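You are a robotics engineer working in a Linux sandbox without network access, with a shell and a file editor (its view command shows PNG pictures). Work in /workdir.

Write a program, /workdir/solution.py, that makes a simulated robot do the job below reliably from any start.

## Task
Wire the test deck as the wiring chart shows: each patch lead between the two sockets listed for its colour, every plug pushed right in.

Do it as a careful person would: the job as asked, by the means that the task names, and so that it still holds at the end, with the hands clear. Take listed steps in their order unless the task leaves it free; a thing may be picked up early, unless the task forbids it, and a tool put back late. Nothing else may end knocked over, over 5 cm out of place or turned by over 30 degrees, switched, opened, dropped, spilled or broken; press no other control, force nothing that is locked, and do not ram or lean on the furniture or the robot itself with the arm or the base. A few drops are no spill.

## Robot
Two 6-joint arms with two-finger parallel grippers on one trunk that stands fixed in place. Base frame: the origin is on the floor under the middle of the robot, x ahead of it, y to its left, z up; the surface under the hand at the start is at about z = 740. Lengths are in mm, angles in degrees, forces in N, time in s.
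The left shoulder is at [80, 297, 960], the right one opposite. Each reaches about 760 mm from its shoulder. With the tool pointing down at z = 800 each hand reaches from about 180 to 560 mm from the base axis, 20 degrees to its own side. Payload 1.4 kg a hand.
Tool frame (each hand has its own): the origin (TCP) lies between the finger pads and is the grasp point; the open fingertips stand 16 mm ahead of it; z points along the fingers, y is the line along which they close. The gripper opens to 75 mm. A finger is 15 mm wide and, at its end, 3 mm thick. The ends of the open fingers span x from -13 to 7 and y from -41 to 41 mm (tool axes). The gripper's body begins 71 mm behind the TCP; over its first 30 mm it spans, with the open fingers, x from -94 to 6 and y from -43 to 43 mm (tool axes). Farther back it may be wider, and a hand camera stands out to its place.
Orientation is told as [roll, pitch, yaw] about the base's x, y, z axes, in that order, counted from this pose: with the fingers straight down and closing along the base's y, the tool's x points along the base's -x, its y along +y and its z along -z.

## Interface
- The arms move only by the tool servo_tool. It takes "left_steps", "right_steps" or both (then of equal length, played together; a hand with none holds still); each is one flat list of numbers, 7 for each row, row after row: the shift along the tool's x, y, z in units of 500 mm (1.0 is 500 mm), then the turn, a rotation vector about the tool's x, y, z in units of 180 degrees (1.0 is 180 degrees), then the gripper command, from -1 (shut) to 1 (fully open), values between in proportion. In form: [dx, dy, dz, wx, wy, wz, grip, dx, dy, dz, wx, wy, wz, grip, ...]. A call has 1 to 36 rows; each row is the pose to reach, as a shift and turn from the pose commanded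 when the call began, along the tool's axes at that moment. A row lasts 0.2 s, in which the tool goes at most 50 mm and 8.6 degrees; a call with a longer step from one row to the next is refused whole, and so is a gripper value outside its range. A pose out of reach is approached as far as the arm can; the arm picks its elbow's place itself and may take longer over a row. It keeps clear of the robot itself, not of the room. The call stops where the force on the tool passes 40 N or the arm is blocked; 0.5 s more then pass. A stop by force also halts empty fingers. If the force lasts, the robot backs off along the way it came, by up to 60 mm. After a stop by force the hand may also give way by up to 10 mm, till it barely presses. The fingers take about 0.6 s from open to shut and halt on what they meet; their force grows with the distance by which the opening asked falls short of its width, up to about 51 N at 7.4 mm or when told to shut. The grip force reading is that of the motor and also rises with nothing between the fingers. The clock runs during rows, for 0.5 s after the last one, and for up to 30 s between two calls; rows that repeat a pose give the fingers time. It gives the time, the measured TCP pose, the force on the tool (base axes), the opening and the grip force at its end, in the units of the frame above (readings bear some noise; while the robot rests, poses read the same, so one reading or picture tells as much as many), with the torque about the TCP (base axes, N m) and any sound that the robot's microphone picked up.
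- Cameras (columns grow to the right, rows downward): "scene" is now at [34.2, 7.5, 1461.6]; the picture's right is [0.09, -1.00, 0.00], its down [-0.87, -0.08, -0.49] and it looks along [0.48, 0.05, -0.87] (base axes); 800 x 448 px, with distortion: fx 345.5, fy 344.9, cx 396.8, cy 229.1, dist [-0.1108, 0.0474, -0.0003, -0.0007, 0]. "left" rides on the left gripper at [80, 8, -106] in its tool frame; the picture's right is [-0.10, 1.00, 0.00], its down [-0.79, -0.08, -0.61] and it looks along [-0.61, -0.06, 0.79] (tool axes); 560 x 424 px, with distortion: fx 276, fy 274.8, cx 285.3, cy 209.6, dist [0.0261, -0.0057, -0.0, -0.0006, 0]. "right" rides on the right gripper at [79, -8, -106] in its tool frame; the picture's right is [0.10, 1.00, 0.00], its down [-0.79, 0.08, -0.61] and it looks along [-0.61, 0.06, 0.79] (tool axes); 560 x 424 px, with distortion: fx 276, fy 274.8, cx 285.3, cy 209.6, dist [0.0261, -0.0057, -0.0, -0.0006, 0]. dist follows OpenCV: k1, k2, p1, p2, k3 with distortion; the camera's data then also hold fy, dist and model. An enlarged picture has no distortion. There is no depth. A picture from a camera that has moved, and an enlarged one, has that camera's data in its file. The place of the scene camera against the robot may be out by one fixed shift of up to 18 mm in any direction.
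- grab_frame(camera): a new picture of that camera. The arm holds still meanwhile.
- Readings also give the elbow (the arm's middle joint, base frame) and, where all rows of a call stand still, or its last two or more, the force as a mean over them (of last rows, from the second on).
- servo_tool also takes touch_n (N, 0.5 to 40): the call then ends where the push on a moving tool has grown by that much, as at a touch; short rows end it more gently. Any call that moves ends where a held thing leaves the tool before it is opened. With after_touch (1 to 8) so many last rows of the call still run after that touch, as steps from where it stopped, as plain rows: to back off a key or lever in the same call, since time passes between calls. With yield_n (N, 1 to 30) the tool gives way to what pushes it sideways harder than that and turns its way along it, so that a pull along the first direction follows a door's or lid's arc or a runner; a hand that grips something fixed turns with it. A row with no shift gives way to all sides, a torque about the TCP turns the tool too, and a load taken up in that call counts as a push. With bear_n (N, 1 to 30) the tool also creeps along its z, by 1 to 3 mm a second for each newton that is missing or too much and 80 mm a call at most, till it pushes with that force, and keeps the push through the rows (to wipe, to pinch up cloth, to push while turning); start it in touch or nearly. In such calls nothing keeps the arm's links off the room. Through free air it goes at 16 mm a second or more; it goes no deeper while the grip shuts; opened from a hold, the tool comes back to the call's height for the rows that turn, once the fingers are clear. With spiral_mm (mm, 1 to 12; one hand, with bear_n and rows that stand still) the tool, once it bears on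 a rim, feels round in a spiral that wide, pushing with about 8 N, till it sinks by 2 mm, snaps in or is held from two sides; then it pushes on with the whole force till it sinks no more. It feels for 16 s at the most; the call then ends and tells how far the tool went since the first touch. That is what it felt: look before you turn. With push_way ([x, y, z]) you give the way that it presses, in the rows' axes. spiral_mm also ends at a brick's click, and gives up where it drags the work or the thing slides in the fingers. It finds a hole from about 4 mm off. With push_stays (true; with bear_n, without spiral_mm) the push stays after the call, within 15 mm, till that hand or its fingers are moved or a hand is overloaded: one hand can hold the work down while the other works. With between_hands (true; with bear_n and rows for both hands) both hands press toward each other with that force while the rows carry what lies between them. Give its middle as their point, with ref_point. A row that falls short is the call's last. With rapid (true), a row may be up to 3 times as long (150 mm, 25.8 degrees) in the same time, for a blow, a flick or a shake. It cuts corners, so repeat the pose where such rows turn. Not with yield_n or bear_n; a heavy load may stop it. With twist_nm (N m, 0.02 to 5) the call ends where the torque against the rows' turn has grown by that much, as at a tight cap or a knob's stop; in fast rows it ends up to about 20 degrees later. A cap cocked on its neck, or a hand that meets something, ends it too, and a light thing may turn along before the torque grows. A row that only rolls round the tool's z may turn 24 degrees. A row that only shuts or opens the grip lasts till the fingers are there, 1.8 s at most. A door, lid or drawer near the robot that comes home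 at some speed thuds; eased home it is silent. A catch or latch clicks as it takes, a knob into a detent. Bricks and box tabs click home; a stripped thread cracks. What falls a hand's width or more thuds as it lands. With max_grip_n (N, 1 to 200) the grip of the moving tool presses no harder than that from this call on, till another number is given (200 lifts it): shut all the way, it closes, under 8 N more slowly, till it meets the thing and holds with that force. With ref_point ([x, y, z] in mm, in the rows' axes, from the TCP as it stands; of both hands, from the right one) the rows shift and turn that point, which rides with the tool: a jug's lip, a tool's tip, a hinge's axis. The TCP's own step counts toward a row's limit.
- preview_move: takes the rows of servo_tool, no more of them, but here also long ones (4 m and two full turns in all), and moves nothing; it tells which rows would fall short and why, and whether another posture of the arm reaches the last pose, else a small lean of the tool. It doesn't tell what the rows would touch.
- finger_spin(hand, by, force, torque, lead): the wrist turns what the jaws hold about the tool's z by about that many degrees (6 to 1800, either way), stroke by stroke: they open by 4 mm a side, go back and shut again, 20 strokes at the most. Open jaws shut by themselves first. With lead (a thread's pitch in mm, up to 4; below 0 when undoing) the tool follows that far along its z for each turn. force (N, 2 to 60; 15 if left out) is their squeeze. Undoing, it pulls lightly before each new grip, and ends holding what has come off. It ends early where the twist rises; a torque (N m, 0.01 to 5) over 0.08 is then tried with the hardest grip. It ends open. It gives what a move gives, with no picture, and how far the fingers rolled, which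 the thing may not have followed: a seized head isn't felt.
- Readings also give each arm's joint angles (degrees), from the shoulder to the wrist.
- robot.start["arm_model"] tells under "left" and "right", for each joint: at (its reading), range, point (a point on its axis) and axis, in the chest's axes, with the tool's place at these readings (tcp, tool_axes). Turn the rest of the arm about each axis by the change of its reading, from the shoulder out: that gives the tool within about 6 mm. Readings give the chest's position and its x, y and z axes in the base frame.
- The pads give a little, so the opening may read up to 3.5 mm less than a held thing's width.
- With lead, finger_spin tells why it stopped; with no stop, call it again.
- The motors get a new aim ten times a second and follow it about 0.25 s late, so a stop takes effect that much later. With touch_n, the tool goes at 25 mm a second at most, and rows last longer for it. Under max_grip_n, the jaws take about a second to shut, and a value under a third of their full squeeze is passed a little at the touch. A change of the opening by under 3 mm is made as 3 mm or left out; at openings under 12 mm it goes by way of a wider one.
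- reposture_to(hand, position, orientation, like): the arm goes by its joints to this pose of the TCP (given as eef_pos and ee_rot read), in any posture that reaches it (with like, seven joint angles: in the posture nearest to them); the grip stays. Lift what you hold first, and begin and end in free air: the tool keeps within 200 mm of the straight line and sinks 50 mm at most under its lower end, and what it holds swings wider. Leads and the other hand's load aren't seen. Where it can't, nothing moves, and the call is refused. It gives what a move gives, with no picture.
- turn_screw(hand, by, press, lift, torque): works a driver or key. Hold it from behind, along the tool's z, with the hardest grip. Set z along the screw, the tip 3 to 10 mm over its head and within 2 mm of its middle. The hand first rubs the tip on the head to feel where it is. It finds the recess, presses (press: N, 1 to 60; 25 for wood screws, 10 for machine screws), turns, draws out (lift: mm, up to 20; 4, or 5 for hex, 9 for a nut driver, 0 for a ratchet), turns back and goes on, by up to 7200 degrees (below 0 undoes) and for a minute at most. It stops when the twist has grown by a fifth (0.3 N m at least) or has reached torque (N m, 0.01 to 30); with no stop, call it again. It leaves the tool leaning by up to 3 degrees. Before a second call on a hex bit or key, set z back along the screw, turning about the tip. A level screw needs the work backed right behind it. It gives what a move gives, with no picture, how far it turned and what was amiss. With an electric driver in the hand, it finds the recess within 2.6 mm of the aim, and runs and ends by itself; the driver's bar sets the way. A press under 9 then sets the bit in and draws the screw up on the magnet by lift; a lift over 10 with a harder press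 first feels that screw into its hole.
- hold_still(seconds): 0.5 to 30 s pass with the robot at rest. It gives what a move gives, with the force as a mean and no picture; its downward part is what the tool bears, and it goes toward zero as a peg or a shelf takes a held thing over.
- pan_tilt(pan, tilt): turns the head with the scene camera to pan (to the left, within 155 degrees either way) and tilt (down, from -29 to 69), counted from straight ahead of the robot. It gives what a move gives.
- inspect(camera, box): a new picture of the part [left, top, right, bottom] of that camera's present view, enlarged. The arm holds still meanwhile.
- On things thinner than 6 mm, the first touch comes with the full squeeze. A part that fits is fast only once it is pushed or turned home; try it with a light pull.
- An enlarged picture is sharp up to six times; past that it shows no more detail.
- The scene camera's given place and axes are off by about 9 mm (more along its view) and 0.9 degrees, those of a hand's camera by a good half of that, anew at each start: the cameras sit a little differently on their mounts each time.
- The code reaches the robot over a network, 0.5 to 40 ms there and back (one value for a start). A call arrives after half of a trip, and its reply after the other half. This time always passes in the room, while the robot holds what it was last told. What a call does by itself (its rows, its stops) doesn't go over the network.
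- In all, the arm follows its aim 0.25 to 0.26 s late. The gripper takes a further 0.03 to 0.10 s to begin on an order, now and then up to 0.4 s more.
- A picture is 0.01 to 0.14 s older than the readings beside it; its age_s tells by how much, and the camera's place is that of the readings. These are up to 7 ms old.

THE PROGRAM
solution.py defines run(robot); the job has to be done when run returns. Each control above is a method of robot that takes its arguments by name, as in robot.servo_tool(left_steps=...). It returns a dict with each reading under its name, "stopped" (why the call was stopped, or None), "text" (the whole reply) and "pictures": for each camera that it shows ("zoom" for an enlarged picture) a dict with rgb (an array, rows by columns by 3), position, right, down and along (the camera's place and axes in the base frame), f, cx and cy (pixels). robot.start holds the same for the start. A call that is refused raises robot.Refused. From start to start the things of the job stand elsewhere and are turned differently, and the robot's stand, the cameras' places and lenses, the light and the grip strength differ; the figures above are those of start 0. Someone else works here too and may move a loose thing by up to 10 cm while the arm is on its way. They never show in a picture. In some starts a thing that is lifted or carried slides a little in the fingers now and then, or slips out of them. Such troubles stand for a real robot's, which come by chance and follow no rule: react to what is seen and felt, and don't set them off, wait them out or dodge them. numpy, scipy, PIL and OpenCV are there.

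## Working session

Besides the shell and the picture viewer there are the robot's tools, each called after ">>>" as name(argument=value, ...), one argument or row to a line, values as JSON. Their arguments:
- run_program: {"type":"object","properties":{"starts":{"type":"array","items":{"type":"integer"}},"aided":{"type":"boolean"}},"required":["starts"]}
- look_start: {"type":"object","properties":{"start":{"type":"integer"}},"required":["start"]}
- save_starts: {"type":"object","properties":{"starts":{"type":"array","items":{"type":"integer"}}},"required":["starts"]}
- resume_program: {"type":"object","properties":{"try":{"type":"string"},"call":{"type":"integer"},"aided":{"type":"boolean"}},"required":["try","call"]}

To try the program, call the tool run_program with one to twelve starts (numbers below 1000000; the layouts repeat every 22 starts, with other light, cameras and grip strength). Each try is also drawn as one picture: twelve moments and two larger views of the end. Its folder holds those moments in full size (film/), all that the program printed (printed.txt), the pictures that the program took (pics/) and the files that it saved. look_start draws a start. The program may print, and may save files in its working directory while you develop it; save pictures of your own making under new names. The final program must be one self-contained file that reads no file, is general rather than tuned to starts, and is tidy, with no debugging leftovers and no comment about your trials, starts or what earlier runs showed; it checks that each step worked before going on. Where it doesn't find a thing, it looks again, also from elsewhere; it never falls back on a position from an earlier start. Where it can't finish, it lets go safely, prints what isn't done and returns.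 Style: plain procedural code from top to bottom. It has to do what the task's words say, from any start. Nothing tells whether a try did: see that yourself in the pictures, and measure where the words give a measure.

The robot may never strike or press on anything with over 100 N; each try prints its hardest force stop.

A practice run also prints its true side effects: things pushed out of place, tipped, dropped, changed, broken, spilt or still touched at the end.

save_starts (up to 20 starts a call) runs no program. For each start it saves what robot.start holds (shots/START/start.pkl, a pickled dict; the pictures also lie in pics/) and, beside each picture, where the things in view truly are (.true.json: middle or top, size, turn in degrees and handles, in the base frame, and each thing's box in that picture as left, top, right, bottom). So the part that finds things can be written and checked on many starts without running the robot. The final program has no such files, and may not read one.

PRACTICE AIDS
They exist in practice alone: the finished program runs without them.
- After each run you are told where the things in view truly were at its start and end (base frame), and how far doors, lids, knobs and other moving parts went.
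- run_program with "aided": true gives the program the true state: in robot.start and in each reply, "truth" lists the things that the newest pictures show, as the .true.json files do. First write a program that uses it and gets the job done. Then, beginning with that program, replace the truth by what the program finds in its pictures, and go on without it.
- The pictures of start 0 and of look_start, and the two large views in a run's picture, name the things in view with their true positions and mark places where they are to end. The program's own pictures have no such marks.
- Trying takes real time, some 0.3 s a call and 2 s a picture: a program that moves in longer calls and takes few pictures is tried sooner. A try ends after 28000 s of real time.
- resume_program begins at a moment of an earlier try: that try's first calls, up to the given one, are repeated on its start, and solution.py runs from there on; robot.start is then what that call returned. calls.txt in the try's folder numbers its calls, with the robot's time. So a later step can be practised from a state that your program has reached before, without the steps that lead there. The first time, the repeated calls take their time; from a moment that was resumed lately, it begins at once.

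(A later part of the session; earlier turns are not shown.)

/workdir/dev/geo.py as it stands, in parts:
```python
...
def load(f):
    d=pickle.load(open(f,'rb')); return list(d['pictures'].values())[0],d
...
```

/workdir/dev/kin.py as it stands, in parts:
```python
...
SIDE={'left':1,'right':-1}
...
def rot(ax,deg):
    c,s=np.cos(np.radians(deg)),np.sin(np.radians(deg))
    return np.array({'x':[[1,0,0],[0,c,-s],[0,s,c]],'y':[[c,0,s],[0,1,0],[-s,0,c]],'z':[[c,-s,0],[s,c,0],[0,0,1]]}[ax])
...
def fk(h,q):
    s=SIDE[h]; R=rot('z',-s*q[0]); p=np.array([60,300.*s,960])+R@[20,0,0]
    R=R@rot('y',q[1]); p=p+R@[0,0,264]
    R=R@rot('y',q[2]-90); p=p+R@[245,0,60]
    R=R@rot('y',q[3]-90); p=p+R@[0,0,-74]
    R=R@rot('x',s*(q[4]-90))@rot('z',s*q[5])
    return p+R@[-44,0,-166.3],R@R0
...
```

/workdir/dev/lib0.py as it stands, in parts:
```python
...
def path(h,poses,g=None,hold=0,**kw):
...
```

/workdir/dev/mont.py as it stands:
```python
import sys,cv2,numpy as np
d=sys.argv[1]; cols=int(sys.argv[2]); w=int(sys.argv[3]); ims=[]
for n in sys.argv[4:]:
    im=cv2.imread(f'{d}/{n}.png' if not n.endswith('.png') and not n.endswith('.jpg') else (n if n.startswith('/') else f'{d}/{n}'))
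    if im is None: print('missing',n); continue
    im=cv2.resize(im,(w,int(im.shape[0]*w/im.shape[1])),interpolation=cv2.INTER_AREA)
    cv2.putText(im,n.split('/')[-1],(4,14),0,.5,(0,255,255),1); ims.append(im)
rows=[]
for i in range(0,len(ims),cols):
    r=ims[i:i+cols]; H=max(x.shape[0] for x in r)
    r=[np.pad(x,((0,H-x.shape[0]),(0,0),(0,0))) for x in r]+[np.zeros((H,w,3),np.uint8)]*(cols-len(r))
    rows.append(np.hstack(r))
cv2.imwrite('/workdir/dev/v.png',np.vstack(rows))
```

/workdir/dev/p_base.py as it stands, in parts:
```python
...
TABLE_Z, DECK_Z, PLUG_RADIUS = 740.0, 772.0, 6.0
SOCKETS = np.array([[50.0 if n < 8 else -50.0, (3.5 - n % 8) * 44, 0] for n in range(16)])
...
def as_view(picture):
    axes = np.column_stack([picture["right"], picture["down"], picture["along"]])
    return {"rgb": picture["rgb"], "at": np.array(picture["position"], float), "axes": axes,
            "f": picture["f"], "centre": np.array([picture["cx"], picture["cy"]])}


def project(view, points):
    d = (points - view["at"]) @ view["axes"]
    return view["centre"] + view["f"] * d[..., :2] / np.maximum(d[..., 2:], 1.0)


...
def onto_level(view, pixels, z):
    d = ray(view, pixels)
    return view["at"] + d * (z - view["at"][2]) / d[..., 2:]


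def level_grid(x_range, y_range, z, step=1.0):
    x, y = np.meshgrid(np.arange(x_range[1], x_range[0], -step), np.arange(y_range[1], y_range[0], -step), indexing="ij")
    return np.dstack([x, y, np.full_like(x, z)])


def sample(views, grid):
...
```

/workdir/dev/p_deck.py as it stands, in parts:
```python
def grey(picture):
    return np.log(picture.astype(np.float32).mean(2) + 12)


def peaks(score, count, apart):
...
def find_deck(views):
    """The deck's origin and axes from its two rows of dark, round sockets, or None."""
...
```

```bash
cd /workdir; cat > dev/p_pnp.py <<'EOF'

PRINT_STEP = 0.5
PRINT_GRID = level_grid((-100, 136), (-196, 196), 0, PRINT_STEP)
MARKS = np.array([socket + [ahead, 0, 0] for socket in SOCKETS for ahead in (0, -19, 22)])


def moved(view, change, about):
    """The view turned (a rotation vector in degrees) about a point, then shifted."""
    rotation = Rotation.from_rotvec(change[3:], degrees=True).as_matrix()
    return {**view, "at": about + rotation @ (view["at"] - about) + change[:3], "axes": rotation @ view["axes"]}


def summit(score):
    row, col, value = peaks(score, 1, 1)[0]
    if not (0 < row < score.shape[0] - 1 and 0 < col < score.shape[1] - 1):
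        return np.zeros(2), 0
    lines = score[row - 1:row + 2, col], score[row, col - 1:col + 2]
    return np.array([row, col]) + [(a - c) / (2 * (a - 2 * b + c) - 1e-9) for a, b, c in lines], value


def register(view, deck_print, on_deck, searches, loose):
    """Corrects a view's pose by matching the deck's print; returns it with the marks that matched, or None."""
    start, change, about = view, np.zeros(6), view["at"] + 140 * view["axes"][:, 2]
    for search in searches:
        picture, seen = sample([view], on_deck(PRINT_GRID))
        pad, half = int(search / PRINT_STEP), int((21 if search > 10 else 10) / PRINT_STEP)
        picture, points, pixels = np.pad(grey(picture), pad, mode="edge"), [], []
        for mark in MARKS[::3] if search > 10 else MARKS:
            row, col = np.round((PRINT_GRID[0, 0, :2] - mark[:2]) / PRINT_STEP).astype(int)
            if not seen[row - half:row + half, col - half:col + half].mean() > (0.6 if search > 10 else 0.98):
                continue
            score = cv2.matchTemplate(picture[row - half:row + half + 2 * pad, col - half:col + half + 2 * pad],
                                      deck_print[row - half:row + half, col - half:col + half], cv2.TM_CCOEFF_NORMED)
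            place, value = summit(score)
            if value > (0.5 if search > 10 else 0.7):
                points.append(on_deck(mark))
                pixels.append(project(view, on_deck(mark - np.append((place - pad) * PRINT_STEP, 0))))
        if len(points) < (3 if search > 10 else 5):
            return None
        points, pixels = np.array(points), np.array(pixels)

        def misses(change):
            return onto_level(moved(start, change, about), pixels, DECK_Z)[:, :2] - points[:, :2]

        scale = 3.0 if search > 10 else 0.3
        if search > 10:
            shifts = misses(change)
            change[:2] -= shifts[(np.linalg.norm(shifts[:, None] - shifts, axis=2) < 12).sum(1).argmax()]
        fit = least_squares(lambda c: np.concatenate([np.arcsinh(misses(c).ravel() / scale), c / loose]), change, loss="soft_l1")
        change = fit.x
        view = moved(start, change, about)
    good = np.linalg.norm(misses(change), axis=1) < 1
    view["rms"] = np.sqrt((misses(change)[good] ** 2).mean()), change  #DBG
    return (view, points[good]) if good.sum() >= 5 else None
EOF
cat > dev/t7.py <<'EOF'
exec(''.join(open(f'dev/p_{n}.py').read() for n in('base','deck','chart','plugs','pnp')))
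import pickle,time
np.set_printoptions(precision=1,suppress=True,linewidth=200)
R0=np.diag([-1.,1,-1]); D={}
for s in (26,27,28,29):
    o=pickle.load(open(f'runs/013_start{s}/survey.pkl','rb'))
    V=[as_view(c) for k,c in o.items() if 'tile' in k]
    O,A,k=find_deck(V)
    on_deck=lambda p:O+p@A.T
    v=as_view(o['deck'])
    x,y=np.moveaxis(PRINT_GRID[...,:2],-1,0); r=np.min([np.hypot(x-a,y-b) for a,b,_ in SOCKETS],0)
    pattern=(np.clip(r-6,0,1)+0.5*np.exp(-(r-2.7)**2)).astype('f4')
    MK=MARKS; MARKS=SOCKETS
    v,pts=register(v,pattern,on_deck,(6,3),np.array([20,20,20,3,3,3])); MARKS=MK
    print(s,O,k,len(pts),v['rms'])
    dp=grey(sample([v],on_deck(PRINT_GRID))[0])
    for n,c in o.items():
        if n[:4] not in('left','righ'): continue
        t=time.time(); r=register(as_view(c),dp,on_deck,(30,7,3),np.array([20,20,20,8,8,8]))
        if s==26: print('  ',n,None if r is None else (len(r[1]),round(r[0]['rms'][0],2),r[0]['rms'][1]),round(time.time()-t,2))
        elif r is None: print(n,None)
        if r: D[s,n]=(r[0]['at'],r[0]['axes'],c['state'],as_view({**c,'rgb':0}),len(r[1]))
pickle.dump(D,open('dev/pnp.pkl','wb'))
EOF
python3 dev/t7.py
```

```text
26 [431.8  61.5 772. ] 1.000327677535135 16 (np.float64(0.009016288855083624), array([ 2. , -6.5, -0.1,  0.5,  0.2,  0.2]))
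   left0 (36, np.float64(0.05), array([ 4.1,  2.7,  0.4,  2.4,  1.7, -1.7])) 0.18
   left1 (35, np.float64(0.07), array([ 7. ,  5.8,  0.6,  2.9,  1.1, -1.8])) 0.19
   left2 (30, np.float64(0.09), array([ 1.9,  2.1, -4.6,  3.3,  2. , -1.4])) 0.18
   left3 (21, np.float64(0.1), array([ 2.4,  1.5, -5.9,  3.2,  2. , -0.9])) 0.16
   left4 (29, np.float64(0.09), array([ 8.3,  7.7, -6.9,  3.9,  0.6, -0.8])) 0.18
   left5 (21, np.float64(0.07), array([ 5.4,  4.6, -6.2,  3.4,  1. , -0.9])) 0.16
   left6 (27, np.float64(0.06), array([ 0.4,  0.2, -4.7,  3. ,  2.4, -1.4])) 0.17
   left7 (32, np.float64(0.09), array([ 8.3,  6.5,  0.3,  3.1,  0.8, -1.7])) 0.19
   left8 (40, np.float64(0.08), array([ 3.7,  1.5, -7.3,  2.9,  0.9, -1.1])) 0.19
   left9 (38, np.float64(0.05), array([ 6.8,  6.9, -0.2,  4.3,  1.6, -1.1])) 0.18
   left10 (42, np.float64(0.07), array([ 6.6,  5.6, -3.2,  4.4,  1.7, -1.3])) 0.18
   left11 (33, np.float64(0.14), array([ 6.5,  1.5, -1.8,  2. ,  1.3, -1.8])) 0.18
   left12 (11, np.float64(0.05), array([  5.2, -38.4,  -7.5,   3.5,   1.3,  -0.7])) 0.15
   left13 (37, np.float64(0.09), array([  7.7,   5.8, -11.8,   4.2,   1.3,   0.1])) 0.17
   left14 (35, np.float64(0.06), array([ 3.6,  1.8,  0.3,  2.7,  1.6, -2. ])) 0.2
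   right0 (39, np.float64(0.04), array([12.9,  4.8, -3.8, -0.5, -0.4, -0.2])) 0.18
   right1 (34, np.float64(0.04), array([11.9,  3.7, -5.3, -0.5, -0.5, -0.1])) 0.18
   right2 (30, np.float64(0.06), array([13.2,  5. , -1.7, -0.2, -0.2,  0.3])) 0.17
   right3 (21, np.float64(0.04), array([11.2,  6.3, -0.2, -0.3,  0. ,  0.1])) 0.14
   right4 (33, np.float64(0.06), array([ 8.1,  4.2, -1.7, -0.6, -0.1, -0.1])) 0.16
   right5 None 0.04
   right6 (27, np.float64(0.06), array([14.8,  3.9, -1.1, -0.1, -0.3,  0.3])) 0.16
   right7 (30, np.float64(0.04), array([10.9,  3.6, -4.5, -0.7, -0.5, -0.2])) 0.18
   right8 (43, np.float64(0.07), array([ 9.5,  4.8,  0.3, -0.8,  0.1,  0.3])) 0.18
   right9 (38, np.float64(0.05), array([13.9,  3.6, -3.8,  0.1, -0.6, -0. ])) 0.17
   right11 (42, np.float64(0.11), array([ 2.4,  3.6, -2.3, -1.3, -0.2,  0.2])) 0.17
   right12 (24, np.float64(0.06), array([ 9.3,  5. , -0.7, -0.3,  0.1, -0.1])) 0.13
   right13 (39, np.float64(0.09), array([11.1,  3.4,  1.6, -0.1,  0. ,  0.2])) 0.18
   right14 (37, np.float64(0.04), array([11.7,  5.6, -4. , -0.6, -0.5,  0.1])) 0.16
27 [418.9   1.9 772. ] 1.021000368912954 16 (np.float64(0.010011582152137249), array([  8.7,  -3.9, -14. ,   0.3,   0.1,   0.1]))
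28 [441.7 -89.6 772. ] 1.0097387225873822 16 (np.float64(0.010390385434529843), array([ 7.2,  1.2, -5.4, -0.2,  0.3, -0.1]))
left13 None
29 [ 410.1 -103.5  772. ] 0.9882904795722391 16 (np.float64(0.010319028169376262), array([-5.9,  1.7,  5.8, -0.1, -0.2,  0. ]))
right2 None
right3 None
right4 None
right6 None
right8 None
right12 None
right13 None
```

```bash
cd /workdir; cat > dev/t7.py <<'EOF'
exec(''.join(open(f'dev/p_{n}.py').read() for n in('base','deck','chart','plugs','pnp')))
import pickle,time
np.set_printoptions(precision=1,suppress=True,linewidth=200)
R0=np.diag([-1.,1,-1]); D={}
for s in (26,27,28,29):
    o=pickle.load(open(f'runs/013_start{s}/survey.pkl','rb'))
    V=[as_view(c) for k,c in o.items() if 'tile' in k]
    O,A,k=find_deck(V)
    on_deck=lambda p:O+p@A.T
    v=as_view(o['deck'])
    x,y=np.moveaxis(PRINT_GRID[...,:2],-1,0); r=np.min([np.hypot(x-a,y-b) for a,b,_ in SOCKETS],0)
    pattern=(np.clip(r-6,0,1)+0.5*np.exp(-(r-2.7)**2)).astype('f4')
    MK=MARKS; MARKS=SOCKETS
    v,pts=register(v,pattern,on_deck,(6,3),np.array([20,20,20,3,3,3])); MARKS=MK
    dp=grey(sample([v],on_deck(PRINT_GRID))[0])
    for n,c in o.items():
        if n[:4] not in('left','righ'): continue
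        v0=as_view(c); about=v0['at']+140*v0['axes'][:,2]
        if n[-2:]=='t0': r=register(v0,dp,on_deck,(30,7,3),np.array([20,20,20,8,8,8])); ch=r[0]['rms'][1]
        else: r=register(moved(v0,ch,about),dp,on_deck,(10,5,3),np.array([20,20,20,8,8,8]))
        if r is None: print(s,n,None); continue
        v1=r[0]; rv=Rotation.from_matrix(v1['axes']@v0['axes'].T)
        cc=np.r_[v1['at']-about-rv.apply(v0['at']-about),rv.as_rotvec(degrees=True)]
        if s==29: print(n,len(r[1]),cc)
        D[s,n]=(cc,about,c['state'],{**v0,'rgb':0},len(r[1]),O)
pickle.dump(D,open('dev/pnp.pkl','wb'))
EOF
python3 dev/t7.py; cat > dev/t8.py <<'EOF'
import pickle,numpy as np,sys
sys.path.insert(0,'dev')
from kin import rot,SIDE,R0
np.set_printoptions(precision=2,suppress=True,linewidth=200)
D=pickle.load(open('dev/pnp.pkl','rb'))
def chain(h,q):
    s=SIDE[h]; out=[]; p=np.array([60,300.*s,960]); out.append((p,np.array([0,0,-s*1.])))
    R=rot('z',-s*q[0]); p=p+R@[20,0,0]; out.append((p,R[:,1]))
    R=R@rot('y',q[1]); p=p+R@[0,0,264]; out.append((p,R[:,1]))
    R=R@rot('y',q[2]-90); p=p+R@[245,0,60]; out.append((p,R[:,1]))
    R=R@rot('y',q[3]-90); p=p+R@[0,0,-74]; out.append((p,s*R[:,0]))
    R=R@rot('x',s*(q[4]-90)); out.append((p+R@[-44,0,0]*0,s*R[:,2])); R=R@rot('z',s*q[5])
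    return out,p+R@[-44,0,-166.3],R@R0
k=np.pi/180
def tw(p,a,P): return np.r_[np.cross(a,P-p)*k,a]
for mode in('off','off+sag','off+sag+gain','off+sag+lash'):
  print(mode)
  for s in (26,27,28,29):
    rows=[];ys=[];keys=[]
    for (ss,n),(cc,about,st,v,cnt,O) in D.items():
        if ss!=s or cnt<15: continue
        h='left' if n[0]=='l' else 'right'; q=np.delete(st[h+'_joint angles'],2); J,p,R=chain(h,q)
        cols=[tw(a,b,about) for a,b in J]
        com=p-R[:,2]*110-R[:,0]*40
        F=[]
        F+=[c*1.5 for c in cols]
        F+=[np.r_[R[:,i]*6,0,0,0] for i in range(3)]+[tw(v['at'],R[:,i],about)*.5 for i in range(3)]
        F+=[c*(np.cross(com-a,[0,0,-1.])@b)/200*('sag' in mode) for c,(a,b) in zip(cols,J)]
        F+=[c*(qq-q0)/100*('gain' in mode) for c,qq,q0 in zip(cols,q,[30,20,100,50,90,0])]
        F+=[c*np.tanh(np.cross(com-a,[0,0,-1.])@b/10)*.5*('lash' in mode) for c,(a,b) in zip(cols,J)]
        F=np.array(F).T; Z=F*0
        G=np.array([np.r_[8,0,0,0,0,0],np.r_[0,8,0,0,0,0],np.r_[0,0,1,0,0,0],tw(O,np.array([0,0,1.]),about)]).T
        rows.append(np.hstack([F,Z,G] if h=='left' else [Z,F,G])); ys.append(cc); keys.append(n)
    W=np.array([1,1,1,4,4,4.]); A=np.vstack([r*W[:,None] for r in rows]); y=np.concatenate([c*W for c in ys])
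    x=np.linalg.solve(A.T@A+np.eye(A.shape[1])*.5,A.T@y); e=(y-A@x).reshape(-1,6)/W
    print(s,'rms',e.std(0),'max',abs(e).max(0))
    if mode=='off+sag': print('   L off',x[:6]*1.5,'cam',x[6:9]*6,x[9:12]*.5,'sag',x[12:18],'\n   R off',x[30:36]*1.5,'cam',x[36:39]*6,x[39:42]*.5,'sag',x[42:48],'deck',x[-4:]*[8,8,1,1])
EOF
python3 dev/t8.py
```

```text
26 left12 None
26 left13 None
26 right11 None
27 left11 None
27 left13 None
27 right10 None
28 left1 None
28 left2 None
28 left3 None
28 left4 None
28 left5 None
28 left6 None
28 left7 None
28 left8 None
28 left9 None
28 left11 None
28 left12 None
28 left13 None
left0 37 [-11.9 -13.9  -0.7  -0.4  -0.6   0.8]
left1 34 [-12.5 -12.7  -2.3  -0.3  -0.5   0.8]
left2 31 [-14.1 -13.1  -0.2  -0.7  -0.3   0.3]
left3 27 [-13.9 -13.8   0.7  -0.7  -0.3   0.2]
left4 29 [-12.6 -12.   -1.5  -0.4  -0.1   0.4]
left5 24 [-12.1 -13.4  -0.9  -0.4  -0.1   0.4]
left6 31 [-14.7 -13.    0.4  -0.7  -0.3   0.3]
left7 33 [-11.  -12.3  -2.2  -0.3  -0.6   0.9]
left8 40 [-14.2 -12.6  -2.1  -0.1  -0.1   0.2]
left9 41 [-13.9 -13.3  -1.3  -0.8  -0.6   0.8]
left11 38 [-10.9 -16.9  -0.1  -0.4  -0.4   0.6]
left12 27 [-13.4 -13.3  -0.1  -0.6  -0.1   0.3]
left13 41 [-14.1 -11.   -0.7  -0.7  -0.1  -0.1]
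left14 35 [-12.9 -14.3  -0.7  -0.3  -0.7   0.6]
right0 15 [-20.   18.8   1.8  -2.5   3.1  -1.8]
right1 11 [-17.1  12.8   0.7  -3.7   2.6  -1.7]
29 right2 None
29 right3 None
29 right4 None
29 right5 None
right6 10 [-22.9  22.3  -5.3  -1.6   3.6  -1.5]
right7 10 [-16.4  11.1   0.8  -3.7   2.4  -1.7]
right8 16 [-21.1  18.   -5.2  -2.4   4.3  -1.6]
right9 17 [-17.2  12.1  -5.2  -3.7   2.1  -1.5]
right10 19 [-13.9  12.3  -6.8  -4.6   1.9  -1.7]
right11 13 [-19.5  15.8  -0.7  -2.1   3.8  -1.4]
29 right12 None
29 right13 None
right14 15 [-20.2  20.4   0.9  -2.6   3.1  -1.4]
off
26 rms [0.8  0.68 0.52 0.17 0.13 0.18] max [1.77 1.24 1.19 0.35 0.28 0.37]
27 rms [0.65 0.81 0.67 0.15 0.11 0.2 ] max [1.72 1.68 1.36 0.3  0.28 0.34]
28 rms [0.8  0.78 0.53 0.19 0.15 0.18] max [1.54 1.45 1.19 0.38 0.33 0.32]
29 rms [1.23 1.4  1.8  0.32 0.36 0.28] max [2.1  3.6  5.96 0.84 1.07 0.59]
off+sag
26 rms [0.69 0.62 0.5  0.14 0.08 0.18] max [1.48 1.19 1.03 0.27 0.18 0.37]
   L off [-0.51 -0.78  0.46  2.36  1.18 -1.7 ] cam [3.21 0.27 0.87] [-0.74 -0.28  0.19] sag [ 0.   -0.02  0.65  1.06  0.14  0.08] 
   R off [ 1.67 -0.77  0.58 -0.59  0.86  0.93] cam [-5.58  7.64  2.55] [ 0.02  0.47 -0.01] sag [ 0.    0.23 -0.1   1.08  0.5   0.05] deck [ 17.08 -12.95  -0.46  -0.54]
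27 rms [0.58 0.71 0.59 0.13 0.08 0.2 ] max [1.39 1.38 1.14 0.22 0.23 0.34]
   L off [ 0.34 -0.81 -0.03 -0.54  0.84  1.09] cam [-9.23 -5.    4.11] [ 0.21  0.3  -0.04] sag [ 0.    0.32 -0.05  0.88  0.45  0.07] 
   R off [ 0.62 -1.37  0.88 -1.34  1.47 -0.26] cam [ 4.   -3.38 -5.8 ] [ 0.44 -0.43  0.02] sag [ 0.    0.37 -0.08  0.81  0.43  0.08] deck [ -7.88 -12.83  -0.86   0.56]
28 rms [0.62 0.76 0.56 0.18 0.1  0.18] max [1.13 1.55 1.15 0.35 0.24 0.32]
   L off [0. 0. 0. 0. 0. 0.] cam [0. 0. 0.] [0. 0. 0.] sag [0. 0. 0. 0. 0. 0.] 
   R off [-0.78 -1.18  0.7   1.06  1.16 -0.03] cam [-2.65 -5.75  0.4 ] [ 0.23 -0.12  0.09] sag [0.   0.2  0.39 0.57 0.17 0.05] deck [21.91  4.85 -0.51  0.4 ]
29 rms [1.31 1.28 1.75 0.27 0.35 0.27] max [2.56 3.57 5.9  0.74 1.   0.55]
   L off [ 1.46  0.73 -0.8  -0.96 -0.33  1.26] cam [-0.86  1.89 -0.51] [-0.59 -0.02 -0.13] sag [ 0.   -0.06  0.28  1.    0.19  0.1 ] 
   R off [ 2.16  2.92 -4.44  5.42  0.61  3.7 ] cam [ 1.3  13.62  4.95] [ 1.56 -1.08  0.2 ] sag [ 0.    0.03  0.72  1.24 -0.19  0.12] deck [-8.05 -2.32  0.79  0.53]
off+sag+gain
26 rms [0.42 0.43 0.41 0.14 0.06 0.15] max [0.83 0.98 0.88 0.25 0.14 0.42]
27 rms [0.38 0.5  0.51 0.12 0.06 0.17] max [0.74 0.97 1.01 0.22 0.13 0.39]
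28 rms [0.49 0.52 0.44 0.18 0.08 0.15] max [0.91 1.19 0.9  0.36 0.19 0.4 ]
29 rms [1.06 1.07 1.26 0.24 0.31 0.26] max [2.6  3.09 3.92 0.64 0.9  0.62]
off+sag+lash
26 rms [0.65 0.64 0.49 0.13 0.07 0.18] max [1.45 1.15 1.02 0.26 0.18 0.37]
27 rms [0.55 0.71 0.59 0.12 0.07 0.19] max [1.35 1.4  1.13 0.22 0.21 0.34]
28 rms [0.57 0.76 0.54 0.18 0.09 0.18] max [1.14 1.47 1.17 0.34 0.24 0.32]
29 rms [1.29 1.31 1.75 0.26 0.36 0.25] max [2.4  3.66 5.96 0.69 1.06 0.53]
```

```bash
cd /workdir; python3 - <<'EOF'
import pickle,cv2
for s,n in ((28,'left0'),(29,'right0'),(29,'right2'),(26,'right5')):
    o=pickle.load(open(f'runs/013_start{s}/survey.pkl','rb')); cv2.imwrite(f'dev/a{s}{n}.png',o[n]['rgb'][:,:,::-1])
EOF
python3 dev/mont.py dev 2 560 a28left0 a29right0 a29right2 a26right5; rm dev/a2*
```

```text
missing a28left0
missing a29right0
missing a29right2
missing a26right5Traceback (most recent call last):
  File "<stdin>", line 3, in <module>
KeyError: 'left0'
[ WARN:0@0.008] global loadsave.cpp:275 findDecoder imread_('dev/a28left0.png'): can't open/read file: check file path/integrity
[ WARN:0@0.008] global loadsave.cpp:275 findDecoder imread_('dev/a29right0.png'): can't open/read file: check file path/integrity
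[ WARN:0@0.008] global loadsave.cpp:275 findDecoder imread_('dev/a29right2.png'): can't open/read file: check file path/integrity
[ WARN:0@0.008] global loadsave.cpp:275 findDecoder imread_('dev/a26right5.png'): can't open/read file: check file path/integrity
Traceback (most recent call last):
  File "/workdir/dev/mont.py", line 13, in <module>
    cv2.imwrite('/workdir/dev/v.png',np.vstack(rows))
                                     ~~~~~~~~~^^^^^^
ValueError: need at least one array to concatenate
rm: cannot remove 'dev/a2*': No such file or directory
```

View /workdir/dev/v.png

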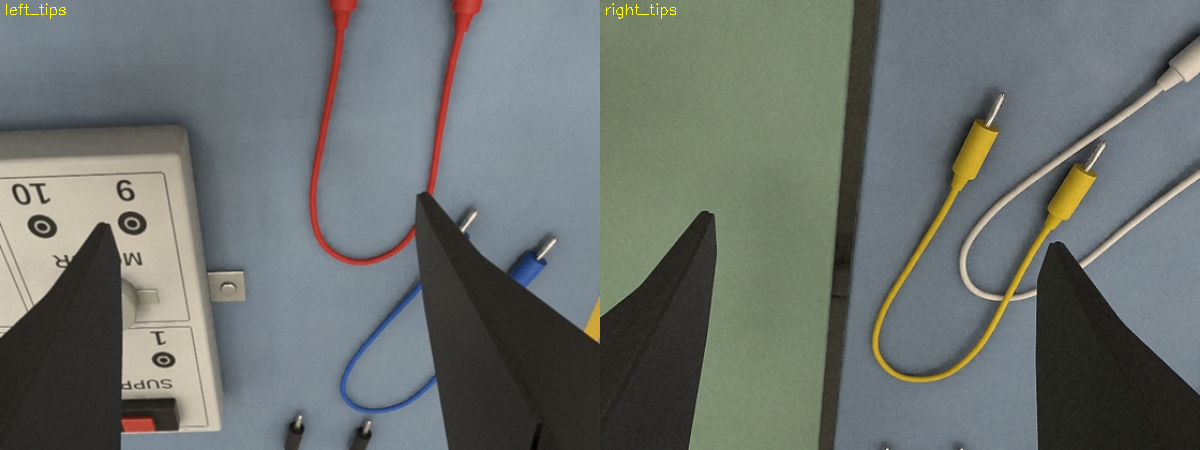

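```bash
cd /workdir; cat > dev/t9.py <<'EOF'
import pickle,numpy as np,sys
sys.path.insert(0,'dev')
from kin import *
np.set_printoptions(precision=3,suppress=True,linewidth=200)
for h in('left','right'):
  E=[]
  for s in (26,27,28,29):
    o=pickle.load(open(f'runs/013_start{s}/survey.pkl','rb'))
    for n,c in o.items():
        if not n.startswith(h): continue
        st=c['state']; p,R=fk(h,np.delete(st[h+'_joint angles'],2))
        p2=np.array(st[h+'_eef_pos']); R2=Rot.from_euler('xyz',st[h+'_ee_rot'],degrees=True).as_matrix()@R0
        C=np.column_stack([c['right'],c['down'],c['along']])
        E.append(np.r_[p2-p,Rot.from_matrix(R.T@R2).as_rotvec(degrees=True),R.T@(c['position']-p),Rot.from_matrix(R.T@C).as_euler('xyz',degrees=True),R2.T@(c['position']-p2),Rot.from_matrix(R2.T@C).as_euler('xyz',degrees=True)])
    if h=='left': print(st['chest position'],st['chest axes'])
  E=np.array(E); print(h,'\n',E.mean(0).reshape(-1,6),'\n',E.std(0).reshape(-1,6))
EOF
python3 dev/t9.py
```

```text
[0.1, -0.1, 960.0] [[1.0, 0.0, 0.0], [0.0, 1.0, 0.0], [0.0, 0.0, 1.0]]
[-0.1, 0.0, 960.0] [[1.0, 0.0, 0.0], [0.0, 1.0, 0.0], [0.0, 0.0, 1.0]]
[0.0, -0.1, 960.1] [[1.0, 0.0, 0.0], [0.0, 1.0, 0.0], [0.0, 0.0, 1.0]]
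[0.0, -0.1, 959.9] [[1.0, 0.0, 0.0], [0.0, 1.0, 0.0], [0.0, 0.0, 1.0]]
left 
 [[  -0.028   -0.029   -0.006    0.008    0.001    0.004]
 [  79.714    7.647 -105.818  -37.78     0.006   95.597]
 [  79.73     7.67  -105.819  -37.78     0.014   95.592]] 
 [[0.317 0.24  0.297 0.044 0.062 0.048]
 [0.659 0.602 0.278 0.066 0.093 0.052]
 [0.595 0.565 0.271 0.043 0.088 0.04 ]]
right 
 [[   0.012    0.008    0.004   -0.001   -0.01    -0.004]
 [  79.4     -7.717 -106.451  -37.769   -0.028   84.397]
 [  79.423   -7.712 -106.468  -37.759   -0.028   84.401]] 
 [[0.197 0.23  0.217 0.045 0.041 0.049]
 [0.467 0.381 0.23  0.065 0.052 0.049]
 [0.448 0.42  0.227 0.069 0.05  0.048]]
```

```bash
cd /workdir; python3 - <<'EOF'
import pickle,numpy as np,sys
sys.path.insert(0,'dev')
from kin import *
np.set_printoptions(precision=2,suppress=True,linewidth=200)
d=pickle.load(open('runs/011_start4/w0.pkl','rb')); print(list(d.keys()),d['text'][:300])
d=pickle.load(open('runs/004_start4/l1.pkl','rb')); print(list(d.keys()),d['text'][:300])
for s in (26,27):
    o=pickle.load(open(f'runs/013_start{s}/survey.pkl','rb'))
    for n,c in list(o.items())[10:18]:
        h='left'; st=c['state']
        p2=np.array(st[h+'_eef_pos']); R2=Rot.from_euler('xyz',st[h+'_ee_rot'],degrees=True).as_matrix()@R0
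        print(s,n,R2.T@(c['position']-p2),c['age_s'],c['f'],c['cx'],c['cy'])
EOF
sed -n 1,12p runs/013_start26/calls.txt | cut -c1-150
```

```text
['stopped', 'text', '3.11 times; it has an f, cx and cy of its own', 'truth', 'pictures', 'state'] 3.11 times; it has an f, cx and cy of its own
['stopped', 'text', 'taken', 'truth', 'pictures'] taken
26 left0 [  79.03    8.2  -105.69] 0.038 275.8 284.5 207.6
26 left1 [  78.82    7.91 -105.76] 0.049 275.8 284.5 207.6
26 left2 [  79.1     7.74 -105.77] 0.026 275.8 284.5 207.6
26 left3 [  79.3     7.85 -105.8 ] 0.037 275.8 284.5 207.6
26 left4 [  79.13    8.08 -105.99] 0.038 275.8 284.5 207.6
26 left5 [  79.03    8.23 -105.47] 0.049 275.8 284.5 207.6
26 left6 [  78.87    7.61 -105.56] 0.018 275.8 284.5 207.6
26 left7 [  78.89    8.15 -105.67] 0.03 275.8 284.5 207.6
27 left0 [  80.41    7.59 -105.89] 0.03 275.8 284.5 207.6
27 left1 [  80.32    7.3  -105.88] 0.054 275.8 284.5 207.6
27 left2 [  80.28    7.65 -106.13] 0.035 275.8 284.5 207.6
27 left3 [  80.65    7.8  -106.24] 0.026 275.8 284.5 207.6
27 left4 [  80.58    7.5  -106.08] 0.05 275.8 284.5 207.6
27 left5 [  80.5     7.53 -106.26] 0.041 275.8 284.5 207.6
27 left6 [  80.42    8.06 -105.93] 0.029 275.8 284.5 207.6
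27 left7 [  80.05    7.47 -105.72] 0.052 275.8 284.5 207.6
1 2.4 s servo_tool
2 3.6 s pan_tilt
3 3.6 s grab_frame
4 3.7 s inspect
5 3.7 s inspect
6 3.7 s inspect
7 3.7 s inspect
8 3.8 s inspect
9 3.8 s inspect
10 3.8 s inspect
11 3.8 s inspect
12 3.8 s inspect
```

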